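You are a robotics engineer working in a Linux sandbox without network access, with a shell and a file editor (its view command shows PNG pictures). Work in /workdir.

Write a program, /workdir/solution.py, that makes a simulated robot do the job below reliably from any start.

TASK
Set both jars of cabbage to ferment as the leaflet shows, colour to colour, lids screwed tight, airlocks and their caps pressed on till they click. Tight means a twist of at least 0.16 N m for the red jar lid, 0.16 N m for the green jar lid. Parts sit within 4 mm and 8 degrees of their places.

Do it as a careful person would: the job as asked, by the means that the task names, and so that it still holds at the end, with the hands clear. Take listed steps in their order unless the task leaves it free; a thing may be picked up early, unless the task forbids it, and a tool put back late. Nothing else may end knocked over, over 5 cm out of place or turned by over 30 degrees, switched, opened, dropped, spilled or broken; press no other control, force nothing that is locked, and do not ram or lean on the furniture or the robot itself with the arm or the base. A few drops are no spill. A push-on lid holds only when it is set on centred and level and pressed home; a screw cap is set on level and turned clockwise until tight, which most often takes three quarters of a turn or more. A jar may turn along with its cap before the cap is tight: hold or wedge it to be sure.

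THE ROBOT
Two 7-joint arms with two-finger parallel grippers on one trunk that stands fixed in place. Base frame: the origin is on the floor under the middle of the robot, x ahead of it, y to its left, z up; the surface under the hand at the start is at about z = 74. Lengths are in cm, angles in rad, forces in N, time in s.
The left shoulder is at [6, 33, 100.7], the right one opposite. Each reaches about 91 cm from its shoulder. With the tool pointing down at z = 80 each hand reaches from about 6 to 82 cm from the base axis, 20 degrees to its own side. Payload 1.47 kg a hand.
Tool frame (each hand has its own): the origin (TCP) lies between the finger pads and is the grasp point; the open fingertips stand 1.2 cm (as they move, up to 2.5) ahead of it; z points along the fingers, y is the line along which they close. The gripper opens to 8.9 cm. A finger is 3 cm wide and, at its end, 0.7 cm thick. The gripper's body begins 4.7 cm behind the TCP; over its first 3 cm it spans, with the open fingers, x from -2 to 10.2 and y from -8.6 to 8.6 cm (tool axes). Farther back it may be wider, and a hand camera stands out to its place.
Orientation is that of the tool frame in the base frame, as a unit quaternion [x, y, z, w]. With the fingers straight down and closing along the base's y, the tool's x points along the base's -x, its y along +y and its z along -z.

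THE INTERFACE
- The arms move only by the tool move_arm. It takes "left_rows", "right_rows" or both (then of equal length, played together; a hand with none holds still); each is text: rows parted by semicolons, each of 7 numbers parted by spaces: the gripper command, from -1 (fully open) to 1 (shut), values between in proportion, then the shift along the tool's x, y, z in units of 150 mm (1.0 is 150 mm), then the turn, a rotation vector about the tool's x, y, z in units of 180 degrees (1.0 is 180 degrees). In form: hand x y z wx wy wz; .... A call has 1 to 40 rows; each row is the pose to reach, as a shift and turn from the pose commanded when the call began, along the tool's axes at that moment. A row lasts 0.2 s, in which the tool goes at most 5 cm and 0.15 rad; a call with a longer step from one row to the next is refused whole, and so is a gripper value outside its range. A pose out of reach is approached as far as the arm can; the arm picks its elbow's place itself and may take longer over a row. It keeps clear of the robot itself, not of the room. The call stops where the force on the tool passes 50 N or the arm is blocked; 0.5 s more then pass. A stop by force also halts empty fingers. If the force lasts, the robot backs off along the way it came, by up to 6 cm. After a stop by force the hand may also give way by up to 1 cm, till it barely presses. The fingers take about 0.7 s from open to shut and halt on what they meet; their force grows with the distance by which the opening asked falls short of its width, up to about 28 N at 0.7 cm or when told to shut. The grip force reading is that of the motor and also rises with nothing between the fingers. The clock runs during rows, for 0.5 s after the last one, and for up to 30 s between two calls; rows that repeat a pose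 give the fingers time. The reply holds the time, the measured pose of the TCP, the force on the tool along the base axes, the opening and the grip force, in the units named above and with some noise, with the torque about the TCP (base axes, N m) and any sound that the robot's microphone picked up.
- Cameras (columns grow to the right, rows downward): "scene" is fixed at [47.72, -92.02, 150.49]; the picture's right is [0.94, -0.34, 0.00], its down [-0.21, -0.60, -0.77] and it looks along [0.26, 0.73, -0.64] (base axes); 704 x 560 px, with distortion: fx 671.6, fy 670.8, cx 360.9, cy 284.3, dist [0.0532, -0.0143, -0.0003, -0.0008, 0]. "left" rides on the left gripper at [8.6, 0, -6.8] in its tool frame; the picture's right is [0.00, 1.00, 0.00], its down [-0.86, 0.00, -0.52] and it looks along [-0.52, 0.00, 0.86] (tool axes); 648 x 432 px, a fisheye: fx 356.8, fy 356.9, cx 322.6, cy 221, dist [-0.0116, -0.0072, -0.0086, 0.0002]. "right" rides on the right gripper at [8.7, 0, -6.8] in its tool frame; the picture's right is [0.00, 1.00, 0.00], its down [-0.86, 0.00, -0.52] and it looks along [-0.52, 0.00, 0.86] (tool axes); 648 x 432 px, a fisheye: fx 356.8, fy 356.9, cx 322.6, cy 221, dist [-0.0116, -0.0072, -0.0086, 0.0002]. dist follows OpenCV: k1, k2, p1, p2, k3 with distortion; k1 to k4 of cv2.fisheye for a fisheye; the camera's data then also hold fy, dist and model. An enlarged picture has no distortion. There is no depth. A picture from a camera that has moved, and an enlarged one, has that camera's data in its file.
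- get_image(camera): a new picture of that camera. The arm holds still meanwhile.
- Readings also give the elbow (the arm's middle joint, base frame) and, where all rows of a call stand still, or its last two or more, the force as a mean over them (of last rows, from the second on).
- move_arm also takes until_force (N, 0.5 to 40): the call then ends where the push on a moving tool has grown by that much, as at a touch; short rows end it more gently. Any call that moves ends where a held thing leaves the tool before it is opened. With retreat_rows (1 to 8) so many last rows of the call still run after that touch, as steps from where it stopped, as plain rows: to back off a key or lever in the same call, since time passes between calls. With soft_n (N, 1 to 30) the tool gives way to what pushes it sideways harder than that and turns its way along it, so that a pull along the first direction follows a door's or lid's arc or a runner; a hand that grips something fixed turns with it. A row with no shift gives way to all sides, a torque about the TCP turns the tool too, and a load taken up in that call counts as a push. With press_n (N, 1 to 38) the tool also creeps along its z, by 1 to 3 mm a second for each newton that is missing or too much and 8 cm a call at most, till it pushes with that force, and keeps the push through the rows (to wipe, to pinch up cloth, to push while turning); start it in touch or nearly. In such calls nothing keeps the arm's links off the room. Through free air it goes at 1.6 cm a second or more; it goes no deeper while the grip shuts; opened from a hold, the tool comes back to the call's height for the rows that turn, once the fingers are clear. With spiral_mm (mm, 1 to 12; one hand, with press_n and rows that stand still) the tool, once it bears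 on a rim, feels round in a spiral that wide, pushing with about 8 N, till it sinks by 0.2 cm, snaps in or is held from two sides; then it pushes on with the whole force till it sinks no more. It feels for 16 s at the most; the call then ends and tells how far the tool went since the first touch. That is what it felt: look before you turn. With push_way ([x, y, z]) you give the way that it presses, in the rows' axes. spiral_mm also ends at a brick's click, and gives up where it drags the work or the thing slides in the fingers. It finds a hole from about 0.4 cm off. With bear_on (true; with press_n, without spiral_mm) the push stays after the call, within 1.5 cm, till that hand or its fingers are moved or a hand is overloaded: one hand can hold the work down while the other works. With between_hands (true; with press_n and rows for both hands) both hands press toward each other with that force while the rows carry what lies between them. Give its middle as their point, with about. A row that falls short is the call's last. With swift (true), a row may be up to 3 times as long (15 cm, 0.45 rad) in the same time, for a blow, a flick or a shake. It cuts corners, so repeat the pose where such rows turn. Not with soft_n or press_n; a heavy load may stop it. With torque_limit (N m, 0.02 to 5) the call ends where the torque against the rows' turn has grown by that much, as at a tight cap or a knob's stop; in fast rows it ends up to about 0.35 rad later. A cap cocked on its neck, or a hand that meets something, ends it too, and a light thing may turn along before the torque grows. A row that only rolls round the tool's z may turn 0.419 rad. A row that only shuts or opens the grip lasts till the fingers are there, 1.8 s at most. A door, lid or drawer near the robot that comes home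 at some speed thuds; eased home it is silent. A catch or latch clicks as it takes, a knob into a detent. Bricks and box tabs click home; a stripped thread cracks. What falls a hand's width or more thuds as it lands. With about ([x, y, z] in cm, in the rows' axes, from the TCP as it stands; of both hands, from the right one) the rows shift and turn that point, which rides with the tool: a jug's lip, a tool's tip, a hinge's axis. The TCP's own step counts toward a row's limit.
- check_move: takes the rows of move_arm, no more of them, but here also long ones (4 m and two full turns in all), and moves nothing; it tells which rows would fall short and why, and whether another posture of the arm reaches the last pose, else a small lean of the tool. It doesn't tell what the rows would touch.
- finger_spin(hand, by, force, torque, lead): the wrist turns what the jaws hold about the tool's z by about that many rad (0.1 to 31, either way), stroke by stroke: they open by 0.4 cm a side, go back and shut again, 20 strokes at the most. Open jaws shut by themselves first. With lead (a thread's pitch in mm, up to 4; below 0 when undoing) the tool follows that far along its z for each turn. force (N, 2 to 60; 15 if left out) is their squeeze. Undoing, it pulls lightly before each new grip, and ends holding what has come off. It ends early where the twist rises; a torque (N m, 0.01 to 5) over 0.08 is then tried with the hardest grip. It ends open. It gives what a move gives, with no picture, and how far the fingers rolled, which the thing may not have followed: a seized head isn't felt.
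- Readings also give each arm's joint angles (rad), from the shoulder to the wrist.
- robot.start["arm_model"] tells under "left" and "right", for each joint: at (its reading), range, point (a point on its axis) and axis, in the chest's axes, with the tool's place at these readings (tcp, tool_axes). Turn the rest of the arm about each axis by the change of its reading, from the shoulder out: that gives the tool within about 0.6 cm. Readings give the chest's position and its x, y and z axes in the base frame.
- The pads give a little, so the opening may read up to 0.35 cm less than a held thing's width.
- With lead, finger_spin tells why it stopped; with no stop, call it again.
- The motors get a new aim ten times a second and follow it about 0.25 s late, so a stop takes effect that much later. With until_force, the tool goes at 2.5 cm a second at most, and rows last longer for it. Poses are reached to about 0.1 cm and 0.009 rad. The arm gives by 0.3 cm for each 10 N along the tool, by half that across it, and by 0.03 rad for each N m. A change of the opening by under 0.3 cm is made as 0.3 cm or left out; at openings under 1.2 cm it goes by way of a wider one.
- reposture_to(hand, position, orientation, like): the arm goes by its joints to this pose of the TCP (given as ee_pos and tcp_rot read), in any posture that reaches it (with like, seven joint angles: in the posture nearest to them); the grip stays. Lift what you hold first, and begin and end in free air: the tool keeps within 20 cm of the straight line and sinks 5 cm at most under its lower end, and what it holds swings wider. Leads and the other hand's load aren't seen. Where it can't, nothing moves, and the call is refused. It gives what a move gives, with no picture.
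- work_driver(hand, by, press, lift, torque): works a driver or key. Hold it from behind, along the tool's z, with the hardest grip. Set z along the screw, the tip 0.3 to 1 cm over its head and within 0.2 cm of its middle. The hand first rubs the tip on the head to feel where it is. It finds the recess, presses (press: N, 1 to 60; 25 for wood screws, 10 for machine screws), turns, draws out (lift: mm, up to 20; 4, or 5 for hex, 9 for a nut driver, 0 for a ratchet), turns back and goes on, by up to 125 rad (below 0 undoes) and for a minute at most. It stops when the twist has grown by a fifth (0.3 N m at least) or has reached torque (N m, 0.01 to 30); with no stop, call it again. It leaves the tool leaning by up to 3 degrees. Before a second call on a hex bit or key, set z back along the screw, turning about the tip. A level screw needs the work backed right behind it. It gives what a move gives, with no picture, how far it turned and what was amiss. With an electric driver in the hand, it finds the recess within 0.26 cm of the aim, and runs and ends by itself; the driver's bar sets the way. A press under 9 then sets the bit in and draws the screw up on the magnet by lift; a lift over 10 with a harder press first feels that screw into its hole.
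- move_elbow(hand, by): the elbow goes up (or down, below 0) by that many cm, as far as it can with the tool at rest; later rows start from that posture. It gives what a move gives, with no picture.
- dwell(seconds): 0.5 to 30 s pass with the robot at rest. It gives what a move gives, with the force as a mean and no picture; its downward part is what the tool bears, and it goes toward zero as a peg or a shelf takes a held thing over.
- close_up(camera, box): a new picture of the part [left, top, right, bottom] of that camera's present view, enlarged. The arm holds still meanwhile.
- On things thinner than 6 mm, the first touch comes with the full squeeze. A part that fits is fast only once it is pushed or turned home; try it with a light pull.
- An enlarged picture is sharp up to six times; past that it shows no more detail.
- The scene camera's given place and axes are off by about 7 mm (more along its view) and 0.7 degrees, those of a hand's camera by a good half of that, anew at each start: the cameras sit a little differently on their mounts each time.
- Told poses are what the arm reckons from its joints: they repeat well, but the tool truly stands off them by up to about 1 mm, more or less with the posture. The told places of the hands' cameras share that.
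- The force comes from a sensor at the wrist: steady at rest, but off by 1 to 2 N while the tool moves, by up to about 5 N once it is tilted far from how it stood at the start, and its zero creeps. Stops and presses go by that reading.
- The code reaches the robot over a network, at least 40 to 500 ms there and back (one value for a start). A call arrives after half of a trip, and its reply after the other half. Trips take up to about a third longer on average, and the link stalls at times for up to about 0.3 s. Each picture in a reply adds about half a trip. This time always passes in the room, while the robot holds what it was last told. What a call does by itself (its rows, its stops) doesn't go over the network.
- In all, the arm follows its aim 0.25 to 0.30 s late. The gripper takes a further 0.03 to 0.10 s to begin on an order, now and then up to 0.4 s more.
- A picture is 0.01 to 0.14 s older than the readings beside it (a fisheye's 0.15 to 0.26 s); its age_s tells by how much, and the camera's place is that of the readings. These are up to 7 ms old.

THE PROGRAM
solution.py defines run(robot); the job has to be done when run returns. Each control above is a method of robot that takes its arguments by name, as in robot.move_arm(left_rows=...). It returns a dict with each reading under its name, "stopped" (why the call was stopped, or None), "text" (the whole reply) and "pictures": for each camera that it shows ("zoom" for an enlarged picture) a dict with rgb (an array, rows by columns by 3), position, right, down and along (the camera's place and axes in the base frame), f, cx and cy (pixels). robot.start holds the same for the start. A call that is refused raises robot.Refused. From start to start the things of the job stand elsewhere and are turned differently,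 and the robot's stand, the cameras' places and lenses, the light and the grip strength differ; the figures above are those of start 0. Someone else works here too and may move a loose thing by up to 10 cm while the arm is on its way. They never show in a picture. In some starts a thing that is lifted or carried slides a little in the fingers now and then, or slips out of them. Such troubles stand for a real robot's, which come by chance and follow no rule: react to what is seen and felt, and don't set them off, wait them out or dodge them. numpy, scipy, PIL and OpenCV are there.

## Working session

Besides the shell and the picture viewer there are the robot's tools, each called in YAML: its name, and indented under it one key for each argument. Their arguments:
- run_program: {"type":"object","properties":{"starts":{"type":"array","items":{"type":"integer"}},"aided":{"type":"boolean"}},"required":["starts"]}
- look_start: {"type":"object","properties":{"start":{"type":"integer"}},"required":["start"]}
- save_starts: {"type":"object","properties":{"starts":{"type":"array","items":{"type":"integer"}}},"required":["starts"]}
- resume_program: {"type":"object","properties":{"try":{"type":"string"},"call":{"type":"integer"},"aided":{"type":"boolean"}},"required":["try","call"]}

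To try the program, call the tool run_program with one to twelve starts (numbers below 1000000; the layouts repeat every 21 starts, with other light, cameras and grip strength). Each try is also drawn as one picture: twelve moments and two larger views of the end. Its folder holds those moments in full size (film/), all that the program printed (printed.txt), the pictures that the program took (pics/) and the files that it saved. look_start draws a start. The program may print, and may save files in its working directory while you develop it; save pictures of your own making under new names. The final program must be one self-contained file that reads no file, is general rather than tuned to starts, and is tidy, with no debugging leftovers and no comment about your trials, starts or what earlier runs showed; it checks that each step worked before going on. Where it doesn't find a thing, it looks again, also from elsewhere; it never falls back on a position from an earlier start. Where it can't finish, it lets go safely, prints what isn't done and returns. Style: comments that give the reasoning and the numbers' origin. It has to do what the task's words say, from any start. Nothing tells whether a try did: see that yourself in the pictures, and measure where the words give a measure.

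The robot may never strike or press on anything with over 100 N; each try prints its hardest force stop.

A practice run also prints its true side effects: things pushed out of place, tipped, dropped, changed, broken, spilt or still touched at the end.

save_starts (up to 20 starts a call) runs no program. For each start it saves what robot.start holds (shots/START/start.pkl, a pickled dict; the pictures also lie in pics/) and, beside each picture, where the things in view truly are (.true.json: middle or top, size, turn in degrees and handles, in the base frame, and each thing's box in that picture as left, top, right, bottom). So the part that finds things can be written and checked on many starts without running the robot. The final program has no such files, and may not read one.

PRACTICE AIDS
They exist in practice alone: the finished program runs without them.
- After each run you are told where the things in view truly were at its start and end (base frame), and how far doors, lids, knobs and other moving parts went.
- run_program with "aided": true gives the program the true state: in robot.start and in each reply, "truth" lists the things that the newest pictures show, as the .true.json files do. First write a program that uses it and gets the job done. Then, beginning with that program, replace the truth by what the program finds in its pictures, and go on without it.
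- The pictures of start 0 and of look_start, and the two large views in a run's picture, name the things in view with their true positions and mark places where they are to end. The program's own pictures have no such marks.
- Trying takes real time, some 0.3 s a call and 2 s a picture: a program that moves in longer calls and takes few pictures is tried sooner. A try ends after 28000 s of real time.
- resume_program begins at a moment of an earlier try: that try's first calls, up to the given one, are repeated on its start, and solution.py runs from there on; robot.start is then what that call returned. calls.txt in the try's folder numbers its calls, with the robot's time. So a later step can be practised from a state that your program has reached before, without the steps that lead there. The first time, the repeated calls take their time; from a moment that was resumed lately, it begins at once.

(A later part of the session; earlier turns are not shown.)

```bash
cd /workdir && sed -n 521,1020p solution.py
```

```text
    """Looks across the outline, `reach` cm each way, for the step from the thing's colour.

    Gives the outline's points and normals, how far out the edge lies, and how clear it is.
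    """
    points, normals, marks = outline(thing, T, view)
    if len(points) == 0:
        return points, normals, np.zeros(0), np.zeros(0)
    pixel = np.linalg.norm(points[0] - view.T[:3, 3]) / view.f[0]
    step = max(reach / 8, 0.6 * pixel)
    across = points[:, None] + normals[:, None] * (np.arange(-11, 12) * step)[:, None]
    rgb = colours_at(view, view.project(across))
    names = sorted({colour for _, colour in thing.marks})
    rows = np.arange(len(points))
    like = likeness(rgb, names)[rows, :, np.array([names.index(c) for _, c in thing.marks])[marks]]
    like = (like[:, :-2] + like[:, 1:-1] + like[:, 2:]) / 3
    inside, outside = like[:, :-4], like[:, 4:]
    change = np.linalg.norm(rgb[:, 4:-2] - rgb[:, 2:-4], axis=-1)
    nearness = 1 - (np.arange(-8, 9) / 14) ** 2
    likely = np.sqrt(change) * (inside + 0.05) * (1.2 - outside) * nearness
    best = 1 + np.argmax(likely[:, 1:-1], 1)
    before, at, after = (change[rows, best + k] for k in (-1, 0, 1))
    fraction = np.clip((after - before) / np.maximum(2 * (2 * at - before - after), 1e-3), -1, 1)
    clear = inside[rows, best] * np.maximum(1 - outside[rows, best], np.minimum(3 * at, 0.5))
    return points, normals, (best - 8 + fraction) * step, clear


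def fit(thing, T, views, reaches, spread=(3, 3, 3, 1, 1, 1), axes=np.eye(3)):
    """Moves the pose T till the thing's outline lies on the pictures' edges.

    `spread` tells how far T may be off (cm and rad, along the given axes). Gives the pose
    and, for each point of the outline, how well the pictures bear it out (0 to 1).
    """
    first = pivot = T @ thing.pivot
    into = np.kron(np.eye(2), T[:3, :3].T @ axes)
    pull = into / np.square(spread) @ into.T
    for reach in reaches:
        normal, right = pull.copy(), pull @ offset(pivot, first)
        agreed = []
        for view in views:
            points, normals, gaps, clear = find_edges(thing, T, view, reach)
            if len(gaps) < 8:
                continue
            # An edge is found to 0.7 pixels, and the shapes are true to 0.03 cm.
            noise = 0.03 + 0.7 * np.linalg.norm(pivot[:3, 3] - view.T[:3, 3]) / view.f[0]
            normals = normals @ T[:3, :3]
            J = np.c_[normals, np.cross((points - pivot[:3, 3]) @ T[:3, :3], normals)]
            # Each picture may be shifted as a whole by what is left of its camera's error.
            shift, play = np.zeros(3), 0.2 if view.camera == "scene" else 0.06
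            for _ in range(3):
                left = gaps - normals @ shift
                weights = clear / (1 + (left / (noise + reach / 4)) ** 2) ** 2 / noise**2
                A, b = J.T * weights @ J, J.T * weights @ gaps
                share = np.linalg.inv(A[:3, :3] + np.eye(3) / play**2)
                shift = share @ b[:3]
            normal += A - A[:, :3] @ share @ A[:3]
            right += b - A[:, :3] @ shift
            agreed.append(clear * np.exp(-(left / (noise + 0.06)) ** 2 / 2 - shift @ shift / 0.5))
        if not agreed:
            return T, np.zeros(1)
        damping = np.diag([1, 1, 1, 30, 30, 30])   # for turns that the outline does not show
        pivot = pivot @ nudge(np.linalg.solve(normal + damping, right))
        T = pivot @ inverse(thing.pivot)
    return T, np.concatenate(agreed)


def merit(agreed):
    """A sum, not a mean: a pose that accounts for a further mark beats one that hides it."""
    return np.sum(agreed - 0.25)


def right_way_round(thing, T, views):
    """The pose T of a float or a cap, or the same end for end if that is what the pictures show.

    The outline is alike both ways. But the open end is darker inside than on its rim, which is
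    0.3 cm wide, by about a half, and the domed end by next to nothing.
    """
    piece, reversed_by = thing.pieces[0], 0
    rings = [rosette(piece.radius - inward, 24)[1:] for inward in (0.6, 0.26, 0.12)]
    for view, (height, outward) in product(views, ((piece.low, -1), (piece.high - 0.13, 1))):
        end = T @ pose(at=UP * height)
        facing = outward * unit(view.T[:3, 3] - end[:3, 3]) @ T[:3, 2]
        pixels = view.project([apply(end, ring) for ring in rings])
        seen = in_sight(view, pixels).all(0)
        if facing > 0.3 and seen.sum() > 10:
            inside, *rim = colours_at(view, pixels).sum(-1)[:, seen] + 1e-3
            darker = np.median(1 - inside / np.max(rim, 0))
            reversed_by += outward * facing * (darker - 0.2)
    return T @ thing.over if reversed_by > 0 else T


# ------------------------------------------------------------------ search

def headings(count, span=np.pi, lying=False):
    return list(turn(2, np.linspace(0, span, count, endpoint=False)) @ turn(0, np.pi / 2 * lying))


CELL = 0.5
GRID = np.stack(np.meshgrid(np.arange(34, 108, CELL), np.arange(-90, 76, CELL), [TABLE],
                            indexing="ij"), -1)[:, :, 0]   # the table, as far as the hands reach
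FIXTURES = ("stand", "board", "leaflet")   # these always stand flat on the table
# The ways in which a thing may rest, each with the headings that are worth telling apart.
RESTING = {"stand": [headings(60, 2 * np.pi)], "board": [headings(18)],
           "leaflet": [headings(24, -np.pi)],   # it faces the robot
           "jar": [headings(3, np.pi / 2), headings(12, lying=True)],
           "airlock": [headings(1), headings(12, lying=True)],
           "float": [headings(1), headings(6, lying=True)],
           "lid": [headings(1)], "cap": [headings(1)], "weight": [headings(1)]}
# The score from which a fit counts: about 60 % of what the thing gets in good pictures.
# Clear glass gets less than coloured plastic.
SURE = dict(stand=0.4, jar=0.33, weight=0.4, lid=0.55, airlock=0.5, float=0.5, cap=0.55)
SLIDING = (9, 9, 1e-3, 1e-4, 1e-4, 1)   # the spread of a pose that stays flat on its support
# Turns that change a part's outline so little that a fit may stop short of them.
LEANS = [turn(axis, angle) for axis in (0, 1) for angle in (-0.55, 0.55)]
OVER_STRIPE = pose(at=(0, 0, 3.8)) @ OVER   # end for end about the stripe on a jar's label
ALIKE = {"jar": [R @ S for R in headings(4) for S in (np.eye(4), OVER, OVER_STRIPE)],
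         "airlock": [OVER], "float": [], "lid": LEANS + [OVER], "cap": LEANS,
         "weight": [R @ S for R in LEANS + [np.eye(4)] for S in headings(4)]}


def cell_of(T):
    cell = np.round((T[:2, 3] - GRID[0, 0, :2]) / CELL).astype(int)
    return tuple(np.clip(cell, 0, np.subtract(GRID.shape[:2], 1)))


class Votes:
    """Maps of levels over the table: the share of the pictures that show a colour there."""
    COLOURS = ("red", "green", "purple", "pale", "grey", "paper", "board", "other")

    def __init__(self, views):
        self.views, self.levels = views, {}

    def share(self, colour, height):
        level = round(height / 0.8)
        if level not in self.levels:
            total, seen = 0, 0
            for view in self.views:
                pixels = view.project(GRID + UP * level * 0.8)
                shown = np.float32(in_sight(view, pixels))[..., None]
                total = total + likeness(colours_at(view, pixels), self.COLOURS) * shown
                seen = seen + shown
            self.levels[level] = total / np.maximum(seen, 2)
        return self.levels[level][..., self.COLOURS.index(colour.split()[-1])]

    def guesses(self, thing, turns, support, allowed, count):
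        """The likeliest poses on a support: the thing's colour within it, and none all round."""
        marks = [m for m in thing.marks if m[0].high == thing.marks[0][0].high]
        anchor = np.mean([piece.points.min(0) + piece.points.max(0) for piece, _ in marks], 0) / 2
        reach = np.arange(-int(thing.radius / CELL) - 6, int(thing.radius / CELL) + 7) * CELL
        patch = np.stack(np.meshgrid(reach, reach, [0], indexing="ij"), -1).reshape(-1, 3)
        poses, scores = [], []
        for R in turns:
            R = R @ pose(at=-anchor)
            height = support - apply(R, thing.points)[:, 2].min()
            matches = []
            for colour in {colour for _, colour in marks}:
                local = apply(inverse(R), patch)
                gap = np.min([piece.distance(local) for piece, c in marks if c == colour], 0)
                inside, around = gap < 0.01, (gap > 0.8) & (gap < 2.6)
                if thing.kind == "leaflet":   # it hides the table behind it as well
                    around &= local[:, 1] < 2
                kernel = (inside / inside.sum() - 2 * around / around.sum()).reshape(len(reach), -1)
                matches.append(cv2.filter2D(self.share(colour, height) ** 2, -1, kernel))
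            poses.append(shifted(R, UP * height))
            scores.append(np.min(matches, 0))
        best, score = np.argmax(scores, 0), np.max(scores, 0) * allowed
        found = []
        while len(found) < count and score.max() > 0.05:
            cell = np.unravel_index(np.argmax(score), score.shape)
            found.append(shifted(poses[best[cell]], GRID[cell]))
            score[np.linalg.norm(GRID - GRID[cell], axis=-1) < 1 + thing.radius * 0.7] = 0
        return found

    def search(self, thing, allowed, supports=(0, BOARD)):
        """The best pose for the thing in the allowed cells, and its score."""
        rough, trials = [], []
        supports = (0,) if thing.kind in FIXTURES else supports
        for turns, support in product(RESTING[thing.kind], supports):
            for rank, T in enumerate(self.guesses(thing, turns, support, allowed, 14)):
                views = best_views(self.views, (T @ thing.pivot)[:3, 3])
                agreed = fit(thing, T, views, (1.2, 0.8, 0.5, 0.3))[1]
                rough.append((agreed.mean() + (rank == 0), T, views))
        for _, T, views in sorted(rough, key=lambda guess: -guess[0])[:10]:
            T, score = settle(thing, T, views)
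            if allowed[cell_of(T @ thing.pivot)]:
                trials.append((T, score))
        return max(trials, key=lambda trial: trial[1], default=(None, 0))


def resting_poses(thing, T):
    """Poses near T in which the thing stands or lies flat on the table or on a board."""
    x, z, centre = T[:3, 0], T[:3, 2], (T @ thing.pivot)[:3, 3]
    if abs(z[2]) > 0.9:
        flat = frame(z * UP, x, centre)
    elif abs(z[2]) < 0.25:
        level = unit(np.cross(UP, z))
        roll = np.round(np.arctan2(x[2], x @ level) / (np.pi / 4)) * np.pi / 4   # face or bevel
        flat = frame(z * (1 - UP), level * np.cos(roll) + UP * np.sin(roll), centre)
    else:
        return []
    flat = flat @ inverse(thing.pivot)
    lowest = apply(flat, thing.points)[:, 2].min()
    return [shifted(flat, UP * (top - lowest)) for top in (TABLE, TABLE + BOARD)
            if abs(top - lowest) < 1.1]


def settle(thing, T, views):
    """The best fit near the pose T, other ways round included, and its score."""
    if thing.kind in FIXTURES:
        flat = frame(UP, T[:3, 0], [*T[:2, 3], TABLE])
        T, agreed = fit(thing, flat, views, (2, 1.5, 1, 0.6, 0.4, 0.3), SLIDING)
        return T, agreed.mean()
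    T, agreed = fit(thing, T, views, (1.5, 1.0, 0.7, 0.4, 0.2))
    for _ in range(3):
        turns = ALIKE[thing.kind]
        if thing.kind == "weight" and T[2, 2] < 0.85:   # it may be propped up by its own handle
            turns = turns + [OVER @ R for R in headings(4)]
        trials = [(T, agreed)] + [fit(thing, T @ thing.pivot @ R @ inverse(thing.pivot), views,
                                      (0.9, 0.6, 0.3, 0.2)) for R in turns]
        T, agreed = fit(thing, max(trials, key=lambda trial: merit(trial[1]))[0], views, (0.3, 0.2))
        if merit(agreed) < max(merit(trials[0][1]) + 2, 0):
            break
    # A flat pose has fewer ways to be wrong, so it wins if it fits nearly as well.
    for flat in resting_poses(thing, T):
        trial = fit(thing, flat, views, (0.6, 0.4, 0.2, 0.2), SLIDING)
        standing_jar = thing.kind == "jar" and flat[2, 2] > 0.9   # its lean hardly shows from above
        if merit(trial[1]) > (0.7 if standing_jar else 0.88) * merit(agreed):
            T, agreed = trial
    if thing.kind in CUPS:
        T = right_way_round(thing, T, views)
    if thing.kind not in ("jar", "weight") and abs(T[2, 2]) < 0.9999:
        T = frame(T[:3, 2], np.cross(UP, T[:3, 2]), T[:3, 3])   # round: keep its x axis level
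    return T, agreed.mean()


def best_views(views, point, count=5):
    """The views that show the point largest."""
    showing = [v for v in views if in_sight(v, v.project([point]))[0]
               and v.shows(v.project(point), 12)]
    return sorted(showing, key=lambda v: np.linalg.norm(point - v.T[:3, 3]) / v.f[0])[:count]


# ------------------------------------------------------------------- world

CAMERA = (9.3, 0, -8, 2.8)   # a sphere round the hand's camera


def hand_spheres(opening, width=None):
    """The gripper with its camera as spheres (x, y, z, radius) in the tool frame.

    Fingers that are about to close to `width` are given the length that they will then have.
    """
    tip, inner = tip_ahead(opening if width is None else width), opening / 2
    knuckle = (0, 4.45 + 0.355 * opening, tip - 7.5, 1.5)
    half = ([(x, inner + y, tip, 0) for x in (-1.5, 1.5) for y in (0, 0.65)]
            + [(x, inner + 0.33, tip - z, 0.33)
               for x in (-1.2, 0, 1.2) for z in (0.33, 1.3, 2.6, 4)]
            + [(0, inner + 0.7, tip - z, 0.7) for z in (2.0, 3.3)]
            + list(np.linspace((0, inner + 1.2, tip - 4.7, 1.1), knuckle, 4))
            + [(x, y, -6.0, 1.6) for x in (-0.7, 1.7) for y in (1.2, 3.7)]
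            + [(0, 5, -8, 1.7), (0.3, 2.3, -8.5, 3.3), (0, 2, -12.5, 4.1)])
    middle = [(-4, 0, -9.2, 2), (-4, 0, -11.2, 2), CAMERA, (6.2, 0, -10.7, 2),
              (0, 0, -17, 5), (0, 0, -21, 5.4), (0, 0, -25.5, 5.4)]
    return np.vstack([half, np.multiply(half, [1, -1, 1, 1]), middle])


class World:
    """What is known to stand on the table, and how much room it leaves."""

    def __init__(self):
        self.things, self.clutter = [], None

    def known(self, without=()):
        return [thing for thing in self.things if thing.T is not None and thing not in without]

    @contextmanager
    def imagining(self, more):
        """Lets plans reckon with things that are not there yet."""
        real, self.things = self.things, self.things + more
        try:
            yield
        finally:
            self.things = real

    def map_clutter(self, votes, smallest):
        """Whatever else hides the table, up to the level at which wood is seen past it."""
        speck = np.ones((int(smallest / CELL),) * 2)
        taken = np.ones(GRID.shape[:2], bool)
        for thing in self.known():
            taken &= thing.distance((GRID + UP * 1.5).reshape(-1, 3)).reshape(taken.shape) > 2.5
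        layers = []
        for height in np.arange(6) * 3.2:
            taken = taken & (votes.share("other", height) > 0.8)
            layers += [ndimage.binary_opening(taken, speck)[::2, ::2]] * 3
        taken = np.stack(layers + [np.zeros_like(layers[0])] * 10, -1)
        self.clutter = ndimage.distance_transform_edt(~taken) - 0.5 if taken.any() else None

    def distance(self, points, without=(), table=True):
        flat = points.reshape(-1, 3)
        gap = flat[:, 2] - TABLE * table
        if self.clutter is not None:
            gap = np.minimum(gap, ndimage.map_coordinates(
                self.clutter, (flat - GRID[0, 0]).T, order=1, cval=99.0))
        x, y, z = flat.T.copy()
        for thing in self.known(without):
            corners = apply(thing.T, thing.points)
            low, high = corners.min(0) - 8, corners.max(0) + 8   # the largest sphere and a margin
            near = np.flatnonzero((z < high[2]) & (y > low[1]) & (y < high[1])
                                  & (x > low[0]) & (x < high[0]))
            gap[near] = np.minimum(gap[near], thing.distance(flat[near]))
        return gap.reshape(points.shape[:-1])

    def gaps(self, arm, q, spheres, without=()):
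        """The room left by each sphere of the hand, the wrist and the forearm, for postures q."""
        tool, elbow, wrist = arm.forward(q)
        forearm = np.stack([wrist + (elbow - wrist) * part for part in (0, 0.2, 0.4)], -2)
        gap = self.distance(np.concatenate([apply(tool, spheres[..., :3]), forearm], -2), without)
        gap[..., :-3] -= spheres[..., 3]
        gap[..., -3:] -= 7
        return gap

    def unclaimed(self, thing):
        """The cells in which the thing may be: off the clutter, off others that look the same,
        and off the leaflet, which has pictures of the parts."""
        free = self.distance(GRID + UP * 3, self.things) > 0
        for other in self.known([thing]):
            if other.kind == "leaflet":
                local = apply(inverse(other.T), GRID)
                free &= (local[..., 1] < 0) | (np.abs(local[..., 0]) > other.points[:, 0].max())
            elif other.main_colour == thing.main_colour and other.kind != "stand":
                level = GRID.reshape(-1, 3) + UP * ((other.T @ other.pivot)[2, 3] - TABLE)
                free &= other.distance(level).reshape(free.shape) > 0.5
        return free

    def bears(self, thing):
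        """Whether the thing, where it is thought to be, neither floats nor sinks into wood."""
        points = apply(thing.T, thing.points)
        hollow = [other for other in self.things if other.kind != "board"]
        return (self.distance(points, hollow).min() > -0.9
                and self.distance(points, [thing]).min() < 0.6)

    def drop(self, thing):
        """Lets the thing fall straight down, as a first guess of where to look for it."""
        thing.fell = True
        poses = shifted(thing.T, np.outer(np.arange(0, 60, 0.4), -UP))
        gaps = self.distance(apply(poses, thing.points[::5]), [thing]).min(1)
        thing.T = poses[np.argmax(gaps < 0.2)]


# ---------------------------------------------------------------- planning

OPEN = 8.88   # the gripper's reading when it is wide open
ORDER = ("jar", "weight", "lid", "airlock", "float", "cap")   # the leaflet's steps
# For each part: what it goes on; the heights of its foot over that thing's foot where it would
# meet the rim, where the hand sets it, and where it ends up; the force that counts as a touch,
# and the most that one side of the part bears before it swings between the pads.
Seat = namedtuple("Seat", "base rim set home touch firm")
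SEATS = {"jar": Seat("stand", 3.2, 1.2, 1.2, 7, 9),
         "weight": Seat("jar", 13.7, 10.3, 10.3, 3, 3),
         "lid": Seat("jar", 13.7, 12.7, 12.3, 3, 4),
         "airlock": Seat("lid", 2.6, 1.65, 1.5, 3, 5),
         "float": Seat("airlock", 7.1, 4.9, 2.1, 3, 3),
         "cap": Seat("airlock", 7.1, 6.15, 6.0, 3, 8)}
# Grips across a part's axis: the turn about that axis in degrees, the width between the
# pads, the height of the fingertips over the foot, and a cost. A jar is best held by its faces.
GRIPS = {"jar": [(spin, 7.0 if spin % 90 else 6.0, low, 2.5 * (spin % 90 > 0))
                 for spin in (0, 45, 90, 135) for low in np.arange(2.7, 7.7, 0.7)],
         "weight": [(0, 0.8, 1.5, 0), (0, 4.4, 0.25, 1), (90, 4.4, 0.25, 1)],
         "lid": [(0, 5.95, 0.4, 0)], "cap": [(0, 3.8, 0.3, 0)],
         "airlock": [(0, 3.2, 2.7, 0), (0, 3.2, 3.9, 0.1)],
         "float": [(0, 2.2, 2.5, 0), (0, 2.2, 0.6, 0.2)]}
REGRASP = 3.0   # the cost of setting a part down on the way
STANDOFF = 2.5   # between the fingertips and a part before the hand goes for it


def steady_ways(kind):
    """The attitudes in which a part is safely left: an airlock lying, the others upright."""
    if kind == "airlock":
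        return headings(12, 2 * np.pi, lying=True)
    return headings(8 if kind in ("jar", "weight") else 1)


class Holds:
    """All ways of holding a part: the tool's poses in the part's frame, with their data."""

    def __init__(self, kind, slack):
        thing, rows = Thing(kind, T=np.eye(4)), []
        leans = np.radians([-7, 7, *range(-90, 91, 15)])
        for (spin, width, low, cost), lean in product(GRIPS[thing.kind], leans):
            # Leaning pads get their lowest corner onto the axis, but on a slim part they
            # must end short of its far side, or it could not be taken off the table lying.
            past = 1.5 + 0.7 * abs(np.sin(2 * lean)) * (thing.kind != "jar")
            if thing.kind == "airlock" or (thing.kind == "float" and low < 2):
                past = width / 2 - 0.3
            tip = (np.sign(lean) * (past - 1.5 * np.cos(lean)), 0, low + 1.5 * abs(np.sin(lean)))
            tool = (turn(2, np.radians(spin)) @ pose(at=tip) @ turn(1, -lean) @ OVER
                    @ pose(at=(0, 0, -tip_ahead(width))))
            # Only an upright tool fits in a jar's neck or can turn a lid.
            final = {"weight": abs(lean) < 0.2 and width < 1, "lid": lean == 0, "float": low > 2}
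            rows.append((tool, width, cost + 0.3 * abs(lean), final.get(thing.kind, True)))
            if width > 1:
                rows.append((thing.over @ tool, width, cost + 0.8, kind in ("jar", "airlock")))
        if thing.kind in ("airlock", *CUPS):
            # End to end, for one that lies across the arm's reach or has rolled against an edge.
            length = np.ptp(thing.points[:, 2])
            rows += [(pose(at=thing.middle) @ turn(0, side * np.pi / 2)
                      @ pose(at=(x, 0, past - tip_ahead(length))), length, cost, False)
                     for side in (1, -1) for x in (-0.6, 0, 0.6)
                     for past, cost in ((0.8, 1.5), (0, 8))]   # in a corner, only up to the axis
        self.tool, self.width, self.cost, self.final = map(np.array, zip(*rows))
        self.opening = np.minimum(self.width + np.where(self.width > 1, 1.6, 0.8) + slack, OPEN)
        self.spheres = np.array(list(map(hand_spheres, self.opening, self.width)))
        # How far the tool has to draw back for the fingertips to clear the part.
        self.back = tip_ahead(self.width) - apply(inverse(self.tool), thing.points)[..., 2].min(1)
        gaps = thing.distance(apply(self.tool, self.spheres[..., :3]).reshape(-1, 3))
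        self.cost[np.any(gaps.reshape(len(rows), -1) < self.spheres[..., 3] + 0.2, 1)] = np.inf


Move = namedtuple("Move", "hand grasp hold width opening back ends final cost")


class Planner:
    """Chooses the hand and the hold for a part, with stops on a board if no one hold will do.

    With a `skew` the fingers come at the part that much askew and swing it round as they close.
    """

    def __init__(self, world, hands, thing, skew=0.0, without=()):
        self.world, self.hands, self.thing = world, hands, thing
        self.without = (thing, *without)
        self.holds = Holds(thing.kind, 6 * skew)
        # Turns about the part's axis that leave it as it is; labels and handles count.
        self.turns = np.array(headings(2 if thing.kind in ("jar", "weight") else 48, 2 * np.pi))
        self.skews = np.array([nudge([0, 0, 0, skew * np.cos(a), 0, skew * np.sin(a)])
                               for a in np.arange(8 if skew else 1) * np.pi / 4])

    def effort(self, hand, tools, index, base=None):
        """Cost of tool poses, with the holds of these indices, on the table or over a base.

        The hand must be able both to draw back from the part and to rise with it.
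        """
        seat, holds = SEATS[self.thing.kind], self.holds
        back, lift = (STANDOFF, 3.0) if base is None else (0.2, seat.rim - seat.set + 0.8)
        without = self.without + ((base,) if self.thing.kind == "weight" else ())   # it is hollow
        cost = np.where((np.abs(tools[:, 2, 1]) < 0.7) & (tools[:, 2, 2] < 0.3)
                        & (apply(tools, [CAMERA[:3]])[:, 0, 2] > TABLE + CAMERA[3]),
                        np.abs(tools[:, 2, 1]) + holds.cost[index] / 2, np.inf)
        if self.thing.kind == "jar":   # its 5 N act 6 cm over its foot, and would swing it round
            lever = tools @ (inverse(holds.tool[index]) @ [0, 0, 6, 1] - [0, 0, 0.7, 1])[..., None]
            cost += 0.4 * np.maximum(np.linalg.norm(lever[:, :2, 0], axis=1) - 1, 0) ** 3
        for shift in (0, -tools[:, :3, 2] * (holds.back[index, None] + back), UP * lift):
            moved, alive = shifted(tools, shift), np.flatnonzero(np.isfinite(cost))
            for some in np.array_split(alive, 1 + len(alive) // 4000):
                q, strain = hand.arm.solve(moved[some])
                cost[some] += strain / 3
                q, some = q[np.isfinite(strain)], some[np.isfinite(strain)]
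                gaps = self.world.gaps(hand.arm, q, holds.spheres[index[some]], without)
                crowding = np.sum(np.maximum(1.2 - gaps, 0) ** 2, 1)
                cost[some] += np.where(gaps.min(1) > 0.12, 0.05 * crowding, np.inf)
        return cost

    def table(self, poses, wanted, base=None, skews=np.eye(4)[None]):
        """By pose, hand and hold: the cost of holding the part there, and the tool's pose."""
        cost = np.full((len(poses), *wanted.shape), np.inf)
        best = np.zeros((*cost.shape, 4, 4), np.float32)
        for (h, hand), (p, T) in product(enumerate(self.hands), enumerate(poses)):
            index = np.flatnonzero(wanted[h])
            if len(index):
                tools = T @ self.turns @ self.holds.tool[index, None, None] @ skews[:, None]
                tools = tools.reshape(len(index), -1, 4, 4)
                each = self.effort(hand, tools.reshape(-1, 4, 4), np.repeat(index, tools.shape[1]),
                                   base).reshape(len(index), -1)
                cost[p, h, index] = each.min(1)
                best[p, h, index] = tools[np.arange(len(index)), each.argmin(1)]
        return cost, best

    def rests(self, near, count=2, ways=None):
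        """Poses in which the part could be left on a board, at the best few spots of each."""
        thing = self.thing
        spins = {grip[0] for grip in GRIPS[thing.kind]}
        ways = ways or steady_ways(thing.kind) * (thing.kind != "airlock") + [
            R @ turn(2, np.radians(spin)) for R in headings(12, 2 * np.pi, True) for spin in spins]
        ways = np.array(ways) @ inverse(thing.pivot)
        ways[:, 2, 3] -= apply(ways, thing.points)[..., 2].min(1)
        boards = [other for other in self.world.known() if other.kind == "board"]
        poses = []
        for board in boards:
            spots = apply(board.T, list(product((-7, 0, 7), (-9, -4, 0, 4, 9), [BOARD])))
            spots = spots[spots[:, 0] < board.T[0, 3] + 3]   # the far part has a hole
            room = self.world.distance(spots + UP * 2, (thing, *boards), table=False)
            cost = 0.2 * np.linalg.norm(spots - near, axis=1) - np.minimum(room, 9)
            poses += [shifted(ways, spot) for spot in spots[np.argsort(cost)[:count]]]
        poses = np.reshape(poses, (-1, 4, 4))
        shadows = apply(poses, thing.points[::5]) * (1 - UP) + UP * (TABLE + 2.5)
        return poses[self.world.distance(shadows, (thing, *boards), table=False).min(1) > 1.5]

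    def takes(self):
        """By hand and hold: the cost of taking the part from where it is, and the tool's pose."""
        every = np.tile(np.isfinite(self.holds.cost), (len(self.hands), 1))
        (cost,), (tools,) = self.table(self.thing.T[None], every, skews=self.skews)
        return cost, tools
```

```bash
cd /workdir && sed -n 1021,1480p solution.py
```

```text
    def first_move(self, goals, base=None):
        """The first move on the cheapest way to one of the goals, or None.

        With a base the goals are the part's seat on it, otherwise places to leave it.
        """
        thing, holds = self.thing, self.holds
        every = np.tile(np.isfinite(holds.cost), (len(self.hands), 1))
        take, grasps = self.takes()
        leave = self.table(goals, every & holds.final if base else np.isfinite(take), base)[0]
        put = leave.min(0, initial=np.inf)
        total, ends = take + put, goals
        if total.min() > take.min() + put.min() + REGRASP:
            rests = self.rests(goals[0, :3, 3])
            detour = REGRASP + 0.02 * np.linalg.norm(rests[:, :2, 3] - goals[0, :2, 3], axis=1)
            rolling = (rests[:, 2, 2] < 0.5) & (thing.kind not in ("jar", "airlock"))
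            detour += 3 * rolling   # on their rims these may roll away
            # Leaning fingertips reach 2.2 cm past the axis. Where they meet the board first,
            # the part can still be laid down, by letting it fall the last bit.
            fall = 2.45 - thing.pieces[0].radius
            likely = [cost < np.sort(cost, None)[16] for cost in (take, put)]
            for wanted in (likely[0] | likely[1], every):
                there, onward = self.table(rests, wanted)[0], put
                laying = there.copy()
                if fall > 0:
                    raised = self.table(shifted(rests[rolling], UP * fall), wanted)[0]
                    laying[rolling] = np.minimum(there[rolling], raised + 1 + 3 * fall)
                for _ in range(3):   # enough to right a part that lies upside down
                    by_way = laying + (detour + np.min(there + onward, (1, 2)))[:, None, None]
                    onward = np.minimum(put, by_way.min(0, initial=np.inf))
                if np.min(take + onward) < total.min():
                    total, ends, leave = take + onward, rests, by_way
                if np.isfinite(total.min()):
                    break
        if not np.isfinite(total.min()):
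            return None
        h, g = np.unravel_index(np.argmin(total), total.shape)
        final = ends is goals and base is not None
        return Move(self.hands[h], grasps[h, g].astype(float), holds.tool[g], holds.width[g],
                    holds.opening[g], holds.back[g],
                    ends if final else ends[[np.argmin(leave[:, h, g])]], final, total.min())

    def end_of(self, hand, ends, base=None):
        """The best of these poses for the part as the hand now holds it, or None."""
        poses = (ends[:, None] @ self.turns).reshape(-1, 4, 4)
        tools = poses @ inverse(hand.hold)
        unlike = np.abs(self.holds.width - hand.width) + np.linalg.norm(
            self.holds.tool[:, 2] - inverse(hand.hold)[2], axis=1)
        index = np.argmin(np.where(np.isfinite(self.holds.cost), unlike, np.inf))
        cost = self.effort(hand, tools, np.full(len(tools), index), base)
        cost += 0.1 * np.abs(hand.arm.solve(tools)[0] - hand.q).max(1, initial=0)
        return poses[np.argmin(cost)] if np.isfinite(cost.min(initial=np.inf)) else None


# ------------------------------------------------------- cameras and hands

class Setback(Exception):
    """A step did not go as planned and has to be taken afresh."""


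class Camera:
    """One camera, with its mounting error and colour gains once they are known."""

    def __init__(self, robot, name, hand=None):
        self.robot, self.name, self.hand = robot, name, hand
        self.lens = View(robot.start["pictures"][name], name, hand and hand.T)
        self.error, self.gain = np.eye(4), self.lens.gain

    @property
    def mount(self):
        return self.error @ self.lens.mount

    def prepare(self, view, with_load):
        view.correct(self.error).gain = self.gain
        hand = self.hand
        if hand:
            view.hidden[:] = 0
            cover(view, [apply(view.carrier, block) for block in finger_blocks(hand.width)])
            if hand.load and with_load:
                cover(view, [apply(view.carrier @ hand.hold, p.points) for p in hand.load.solids])
        return view

    def preview(self):
        """The camera's present place and blind spots, without a new picture."""
        if self.hand:
            self.lens.carrier = self.hand.T
        return self.prepare(self.lens, True)

    def picture(self, of=None, with_load=True):
        """A new picture, enlarged round the given points."""
        time.sleep(0.3)   # a picture is up to 0.26 s older than the readings
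        if of is None:
            picture = self.robot.get_image(camera=self.name)["pictures"][self.name]
        else:
            pixels = np.clip(self.preview().project(of), 0, self.lens.size - 1)
            margin = 12 + 0.2 * np.ptp(pixels, axis=0).max()
            box = np.clip([pixels.min(0) - margin, pixels.max(0) + margin], 0, self.lens.size - 1)
            reply = self.robot.close_up(camera=self.name, box=box.astype(int).ravel().tolist())
            picture = reply["pictures"]["zoom"]
        return self.prepare(View(picture, self.name, self.hand and self.hand.T), with_load)


class Hand:
    """One arm with its gripper and its camera, and what it carries."""

    PARK = np.array([-0.1, -0.5, 0, 2.0, 0, 1.64, 0])   # 38 cm over the table, before its edge
    LEVERS = np.array([85, 85, 60, 65, 28, 28, 12])   # cm per rad that each joint may move the hand

    def __init__(self, robot, name, world, scene):
        self.robot, self.name, self.world, self.scene = robot, name, world, scene
        self.arm = Arm(name, robot.start)
        self.asked, self.clicked = OPEN, False
        self.move, self.gripped = None, 0.0   # the grasp last made, and the width that it found
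        # The part being carried, and its pose in the tool frame: as last seen, and as grasped.
        self.load = self.hold = self.first_hold = None
        self.read(robot.start)
        self.camera = Camera(robot, name, self)

    def read(self, reply):
        def reading(key):
            return np.array(reply[f"{self.name}_{key}"], float)

        self.T = pose(Rotation.from_quat(reading("tcp_rot")).as_matrix(), reading("ee_pos"))
        self.q, self.width = reading("joint angles"), float(reading("width"))
        self.force = reading("contact_force")
        self.stopped = reply.get("stopped") or ""
        self.clicked |= any(sound in str(reply.get("heard")) for sound in ("snap", "click"))

    def call(self, control, **arguments):
        """Works one of the robot's controls. Tells whether the robot took the order."""
        try:
            self.read(getattr(self.robot, control)(**arguments))
        except self.robot.Refused:
            return False
        if self.load:
            self.watch_load()
        return True

    def watch_load(self):
        """The fingers are told to shut, so they close further if the part turns or goes."""
        thing = self.load
        thing.T = self.T @ self.hold
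        # The pads give by up to 0.35 cm, so less than that means nothing.
        if self.width < self.gripped - 0.3 or "left the tool" in self.stopped:
            self.read(self.robot.dwell(seconds=1.5))   # for the fingers to come to rest
            self.gripped = self.width
            if self.width > 0.35:
                raise Setback(f"the {thing} has turned in the fingers")
            self.load = None
            self.world.drop(thing)
            raise Setback(f"the {thing} slipped out of the fingers")

    def follow(self, poses, **stops):
        """Goes through the poses, one to a row of 0.2 s. Tells whether it was stopped."""
        for first in range(0, len(poses), 40):
            rows = [[1 - 2 * self.asked / OPEN, *offset(self.T, T) / ([15] * 3 + [np.pi] * 3)]
                    for T in poses[first:first + 40]]
            text = ";".join(" ".join(f"{value:.5f}" for value in row) for row in rows)
            if not self.call("move_arm", **{f"{self.name}_rows": text}, **stops):
                raise Setback("the arm refused a move")
            if self.stopped:
                return True
        return False

    def glide(self, goal, speed=10.0, spin=0.6, **stops):
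        """Goes straight to the pose, at so many cm and rad a second."""
        way = offset(self.T, goal)
        seconds = max(np.linalg.norm(way[:3]) / speed, np.linalg.norm(way[3:]) / spin)
        count = int(np.clip(np.ceil(seconds / 0.2), 1, 40))
        return self.follow([self.T @ nudge(way * (k + 1) / count) for k in range(count)], **stops)

    def aim(self, T):
        """Brings the held part to a pose near by, and corrects what the arm falls short."""
        for _ in range(3):
            self.glide(T @ inverse(self.hold), 6)
            if np.linalg.norm((self.T @ self.hold - T)[:2, 3]) < 0.07:
                break

    def stir(self):
        """Goes once round a small circle, leaning lightly on what the held part has met."""
        middle, *ring = shifted(self.T, rosette(0.13, 10) - 0.25 * UP)
        self.follow([*ring, ring[0], middle])

    def push(self, force):
        """Presses straight down, bit by bit, till it hears a click or reaches the force.

        The joints give about 0.09 cm a newton, and not only along the push, so that the hand
        would press the part askew. Each step therefore takes back what it has strayed.
        """
        start, zero, aim = self.T, self.force, np.zeros(3)
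        for _ in range(20):
            felt = self.force - zero
            if self.clicked or felt[2] > force - 1:
                break
            strayed = (self.T - start)[:3] @ (0, 0, tip_ahead(self.width), 1)
            step = (0.03 * felt - strayed) * (1 - UP) - UP * min(0.08 * (force - felt[2]), 0.6)
            stopped = self.glide(shifted(self.T, step), 1.5)
            if "limit" in self.stopped:
                return
            aim = np.zeros(3) if stopped else aim + step   # a stop takes the aim back by itself
        self.glide(shifted(self.T, -aim), 4)

    def grip(self, opening):
        if opening != self.asked:
            self.asked = opening
            self.glide(self.T)

    def swing(self, q):
        """Goes by the joints, which is quick and sets the elbow upright again, if the arm will."""
        T = self.arm.forward(q)[0]
        return self.call("reposture_to", hand=self.name, like=q.tolist(),
                         position=T[:3, 3].tolist(),
                         orientation=Rotation.from_matrix(T[:3, :3]).as_quat().tolist())

    def room(self, q):
        """The least room round the hand and its load in postures q.

        Height over the table counts a third only, so that moves pass well over anything
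        small that the cameras have missed.
        """
        spheres = hand_spheres(self.width)
        if self.load:
            points = apply(self.hold, self.load.points[::5])
            points = np.vstack([points, (points + points[::-1]) / 2])
            spheres = np.vstack([spheres, np.c_[points, np.zeros(len(points))]])
        heights = apply(self.arm.forward(q)[0], spheres[:, :3])[..., 2] - spheres[:, 3] - TABLE
        return np.minimum(self.world.gaps(self.arm, q, spheres, [self.load]).min(-1),
                          heights.min(-1) / 3)

    def travel(self, goal):
        """Goes to a tool pose or a posture, by way of raised ones where things stand between."""
        if goal.ndim == 2:
            goal, strain = self.arm.solve(goal)
            if not np.isfinite(strain):
                raise Setback("out of reach")
        ends = np.array([self.q, goal])
        places, rooms = self.arm.forward(ends)[0], self.room(ends)
        way = offset(*places)
        short = np.linalg.norm(way[:3]) < 22 and np.linalg.norm(way[3:]) < 0.3
        wanted = 1.2 if short else 3.5 if self.load else 2.5   # room; long moves cut corners

        def length(a, b):
            return np.linalg.norm((a - b) * self.LEVERS)

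        def lack(a, b):
            """How far the room falls short; near the two ends it may be as tight as there."""
            q = np.linspace(a, b, 2 + int(length(a, b) / 1.5))
            tools = self.arm.forward(q)[0]
            away = np.linalg.norm(tools[:, None, :3, 3] - places[:, :3, 3], axis=-1)
            needed = np.minimum(np.min(rooms - 0.25 + 0.15 * away, 1), wanted)
            return max(np.max(needed - self.room(q)), 0)

        legs = []
        for q, T in zip(ends, places):
            inward = unit((self.arm.shoulder - T[:3, 3]) * (1 - UP))
            vias, strain = self.arm.solve(shifted(T, [
                UP * up + inward * near - T[:3, 2] * back
                for up, near, back in product((2, 6, 12, 20, 30), (0, 5, 14), (0, 5))]))
            legs.append([(q, 0)] + [(via, lack(q, via)) for via in vias[np.isfinite(strain)]])
        routes = sorted(((length(ends[0], a) + length(a, b) + length(b, goal)
                          + 15 * sum(via is not leg[0][0] for via, leg in zip((a, b), legs))
                          + 300 * (first + last), a, b)
                         for (a, first), (b, last) in product(*legs)), key=lambda route: route[0])
        best = (np.inf,)
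        for cost, a, b in routes[:300]:
            if cost < best[0]:
                best = min(best, (cost + 300 * lack(a, b), a, b), key=lambda route: route[0])
        route = (ends[0], *best[1:], goal)
        # A row may turn by 0.15 rad at most.
        steps = [np.linspace(a, b, 2 + int(max(length(a, b) / 2, np.abs(a - b).sum() / 0.14)))[1:]
                 for a, b in zip(route, route[1:]) if length(a, b) > 0.01]
        for postures in [np.vstack(steps)] if short and steps else steps:
            start = self.q
            if short or not self.swing(postures[-1]):
                self.follow(self.arm.forward(postures)[0])
            if self.stopped:
                self.arm.shunned.append(postures[-1])
                self.swing(start)
                raise Setback(f"the {self.name} arm met something")

    def park(self):
        if np.abs(self.q - self.PARK).max() > 0.1:
            self.travel(self.PARK)

    def grasp(self, thing, move):
        """Closes on the part, unless a last look on the way shows that it has been moved."""
        self.move = move
        self.grip(move.opening)
        self.travel(move.grasp @ pose(at=(0, 0, -move.back - STANDOFF)))
        views = [self.camera.picture()]
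        T, agreed = fit(thing, thing.T, views, (0.5, 0.3, 0.2), [0.1] * 3 + [0.01] * 3)
        if len(agreed) > 1 and (agreed.mean() < 0.55 * SURE[thing.kind]
                                or np.linalg.norm((T - thing.T)[:3, 3]) > 0.6):
            raise Setback(f"the {thing} has moved")
        self.glide(move.grasp, until_force=6)
        if np.linalg.norm(offset(self.T, move.grasp)[:3]) < 0.5:
            self.grip(0)
        if abs(self.width - move.width) > 0.5:
            self.let_go()
            raise Setback(f"the fingers did not get hold of the {thing}")
        self.load, self.gripped = thing, min(self.width, move.width)
        self.hold = self.first_hold = inverse(move.hold)

    def lift(self):
        """Raises the part by 3 cm. If it shifts in the fingers at once, it is left where it was."""
        start = self.T
        try:
            self.glide(shifted(start, UP * 3), 6)
        except Setback:
            if self.load:
                self.glide(start, 1.0, until_force=3)
                self.let_go()
            raise

    def draw_back(self, opening, by):
        """Opens, and draws back a little farther than asked if the arm can."""
        self.grip(opening)
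        ways = self.T @ pose(at=np.outer(by + np.array([1.5, 0.2, -1]), -UP))
        self.glide(ways[np.argmax(np.isfinite(self.arm.solve(ways)[1]))], 8)

    def let_go(self):
        self.load = None
        self.draw_back(self.move.opening, self.move.back)

    def measure_hold(self):
        """Sees how the part sits in the fingers. Tells whether that is much as it was thought.

        The scene camera adds what the hand's own cannot tell along its line of sight.
        """
        thing, before, axes = self.load, self.hold, self.T[:3, :3]
        points = apply(thing.T, thing.points)
        views = [camera.picture(points, with_load=False) for camera in (self.camera, self.scene)]
        cover(views[1], [apply(self.T, block) for block in finger_blocks(self.width)])
        expected = (thing.T, self.T @ self.first_hold)   # the last look may have misled

        def worth(T):
            """A picture in which the arm hides the part has no say. Seen end on, a part
            that has swung looks much like one that has not, so a swing must show plainly."""
            seen = [fit(thing, T, [view], (0.12,))[1] for view in views]
            swing = min(np.linalg.norm(offset(start, T)[3:]) for start in expected)
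            doubt = 0.6 * swing if swing < 2.5 else 0.1   # beyond that it is end for end
            return sum(max(merit(agreed), 0) for agreed in seen) - doubt * len(seen[0])

        T = max((fit(thing, start, views, (0.3, 0.2, 0.12), [0.2] * 3 + [0.02] * 3, axes)[0]
                 for start in expected), key=worth)
        # It may also have slid down between the pads, swung about the line along which they close,
        # or be held askew. Such freedom invites wrong edges, so that has to fit much better.
        starts = [(shifted(self.T @ turn(1, swing) @ before, -UP * drop),
                   (0.8, 0.2, 0.8, 0.02, 0.2, 0.02))
                  for drop in np.arange(0, 0.6 * thing.radius, 1.2) for swing in (0, -0.45, 0.45)]
        starts.append((thing.T, (0.5, 0.2, 0.5, 0.3, 0.3, 0.3)))
        if thing.kind == "airlock":   # it would go onto a lid the wrong way round as well
            starts.append((thing.T @ thing.over, [0.5] * 3 + [0.02] * 3))
        other = max((fit(thing, start, views, (0.9, 0.6, 0.4, 0.2, 0.12), spread, axes)[0]
                     for start, spread in starts), key=worth)
        if worth(other) > 1.2 * worth(T) + 2:
            T = other
        agreed = fit(thing, T, views[:1], (0.12,))[1]
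        if agreed.mean() < 0.5 * SURE[thing.kind]:
            return len(agreed) < 15   # the fingers hide it, so there is no telling
        thing.T, self.hold = T, inverse(self.T) @ T
        change = offset(before @ thing.pivot, self.hold @ thing.pivot)
        return np.linalg.norm(change[:3]) < 0.7 and np.linalg.norm(change[3:]) < 0.1

    def camera_poses(self, eyes, targets, rolls):
        """Tool poses that put the camera at the eyes, looking at the targets."""
        out = np.subtract(targets, self.arm.shoulder)
        heading = np.arctan2(out[..., 1], out[..., 0]) + rolls
        right = np.stack([np.sin(heading), -np.cos(heading), 0 * heading], -1)
        return frame(np.subtract(targets, eyes), right, eyes) @ inverse(self.camera.mount)


# ---------------------------------------------------------- finding things

class Lookout:
    """Keeps the world up to date with the cameras."""

    def __init__(self, world, hands, scene):
        self.world, self.hands, self.scene = world, hands, scene
        self.calibrated = False
        self.lately = deque(maxlen=6)   # the places last looked at, and from which way

    def only(self, hand):
        """One hand works at a time; the other keeps out of its way."""
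        for other in self.hands:
            if other is not hand:
                other.park()

    def survey(self):
        """Pictures of the whole table: three slanting views a hand, then some from above."""
        self.only(None)
        views = [self.scene.picture()]
        for hand in self.hands:
            # Together these take in all that the hand can reach, from well over what stands there.
            side = np.array([1, SIDE[hand.name], 1])
            eyes = side * [(66, 44, 122), (85, 38, 113), (74, 8, 119), (61, 22, 103)] - (0, 4, 0)
            targets = side * [(70, 47, TABLE), (80, 42, TABLE), (70, 6, TABLE)] - (0, 4, 0)
            tools = hand.camera_poses(eyes[:3], targets, side[1] * np.array([0, 0, 0.3]))
            *slanting, above = hand.arm.solve(np.array([*tools, frame(-UP, (1, 0, 0), eyes[3])]))[0]
            rolls = (0,) if self.calibrated else (-2.1, 0, 2.1)
            if not hand.load:
                hand.grip(OPEN)
            for q in slanting + [np.r_[above[:6], roll] for roll in rolls]:
                hand.travel(q)
                views.append(hand.camera.picture())
            hand.park()
        if not self.calibrated:
            errors, self.calibrated = calibrate(views), True
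            for camera in (self.scene, *(hand.camera for hand in self.hands)):
                own = [view for view in views if view.camera == camera.name]
                camera.error, camera.gain = errors[camera.name], white_balance(own)
                for view in own:
                    camera.prepare(view, True)
        return views

    def take_stock(self):
        """Finds everything. Where two things fit one place, the surer one gets it."""
        world, votes = self.world, Votes(self.survey())
        # Till the parts are found, only what is wider than any of them can be told to be clutter.
        for kinds, smallest in ((FIXTURES, 10.5), (ORDER, 3.5)):
            finds = {thing: votes.search(thing, world.unclaimed(thing))
                     for thing in world.things if thing.kind in kinds}
            while finds:
                thing = max(finds, key=lambda t: finds[t][1])
                T, free = finds.pop(thing)[0], world.unclaimed(thing)
                if T is None or free[cell_of(T @ thing.pivot)]:
                    thing.T = T
                else:
                    finds[thing] = votes.search(thing, free)
            world.map_clutter(votes, smallest)

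    def two_views(self, thing, *without):
        """Pictures of the thing's place from two sides, by the hand that gets there best."""
        centre = thing.centre
        # From steep above, the walls of a standing jar mirror the table and hide the cabbage,
        # and a standing airlock has the same outline either way up.
        standing = thing.kind if abs(thing.T[2, 2]) > 0.8 else None
        liked = {"jar": 0.9, "airlock": 0.9, "dome": 0.0}.get(standing, 0.45)
        around, slant, rolls, far = np.array(list(product(
            np.arange(12) * np.pi / 6, (0.25, 0.55, 0.9), np.arange(-3, 4) * 0.6, (0, 8, 16)))).T
        ways = np.c_[np.sin(slant) * np.cos(around), np.sin(slant) * np.sin(around), np.cos(slant)]
        eyes = centre + ways * (18 + thing.radius + far)[:, None]
        sight = centre + ways[:, None] * np.arange(2.5, 25, 1.5)[:, None]
        room = self.world.distance(sight, [thing, *without], table=False).min(1)
        drawback = (2 * np.maximum(2 - room, 0) + (2 if liked else 9) * np.abs(slant - liked)
                    + 0.06 * far)
        if thing.kind in CUPS:   # only a look at an end tells which way round it is
            drawback += 12 * np.maximum(0.6 - np.abs(ways @ thing.T[:3, 2]), 0)
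        options = []
        for hand in self.hands:
            hand.arm.allow(centre)
            # The fingers stand in the lower half of the picture, so aim the upper half.
            tools = (hand.camera_poses(eyes, centre, rolls) @ hand.camera.mount @ turn(0, -0.12)
                     @ inverse(hand.camera.mount))
            q, cost = hand.arm.solve(tools)
            cost += drawback + 50 * bool(hand.load)
            cost[np.isfinite(cost)] += np.where(hand.room(q[np.isfinite(cost)]) > 2.2, 0, np.inf)
            options.append((cost + 0.03 * np.linalg.norm(centre - hand.arm.shoulder), q, hand))
        cost, q, hand = min(options, key=lambda option: np.sort(option[0])[:12].sum())
        self.only(hand)
```

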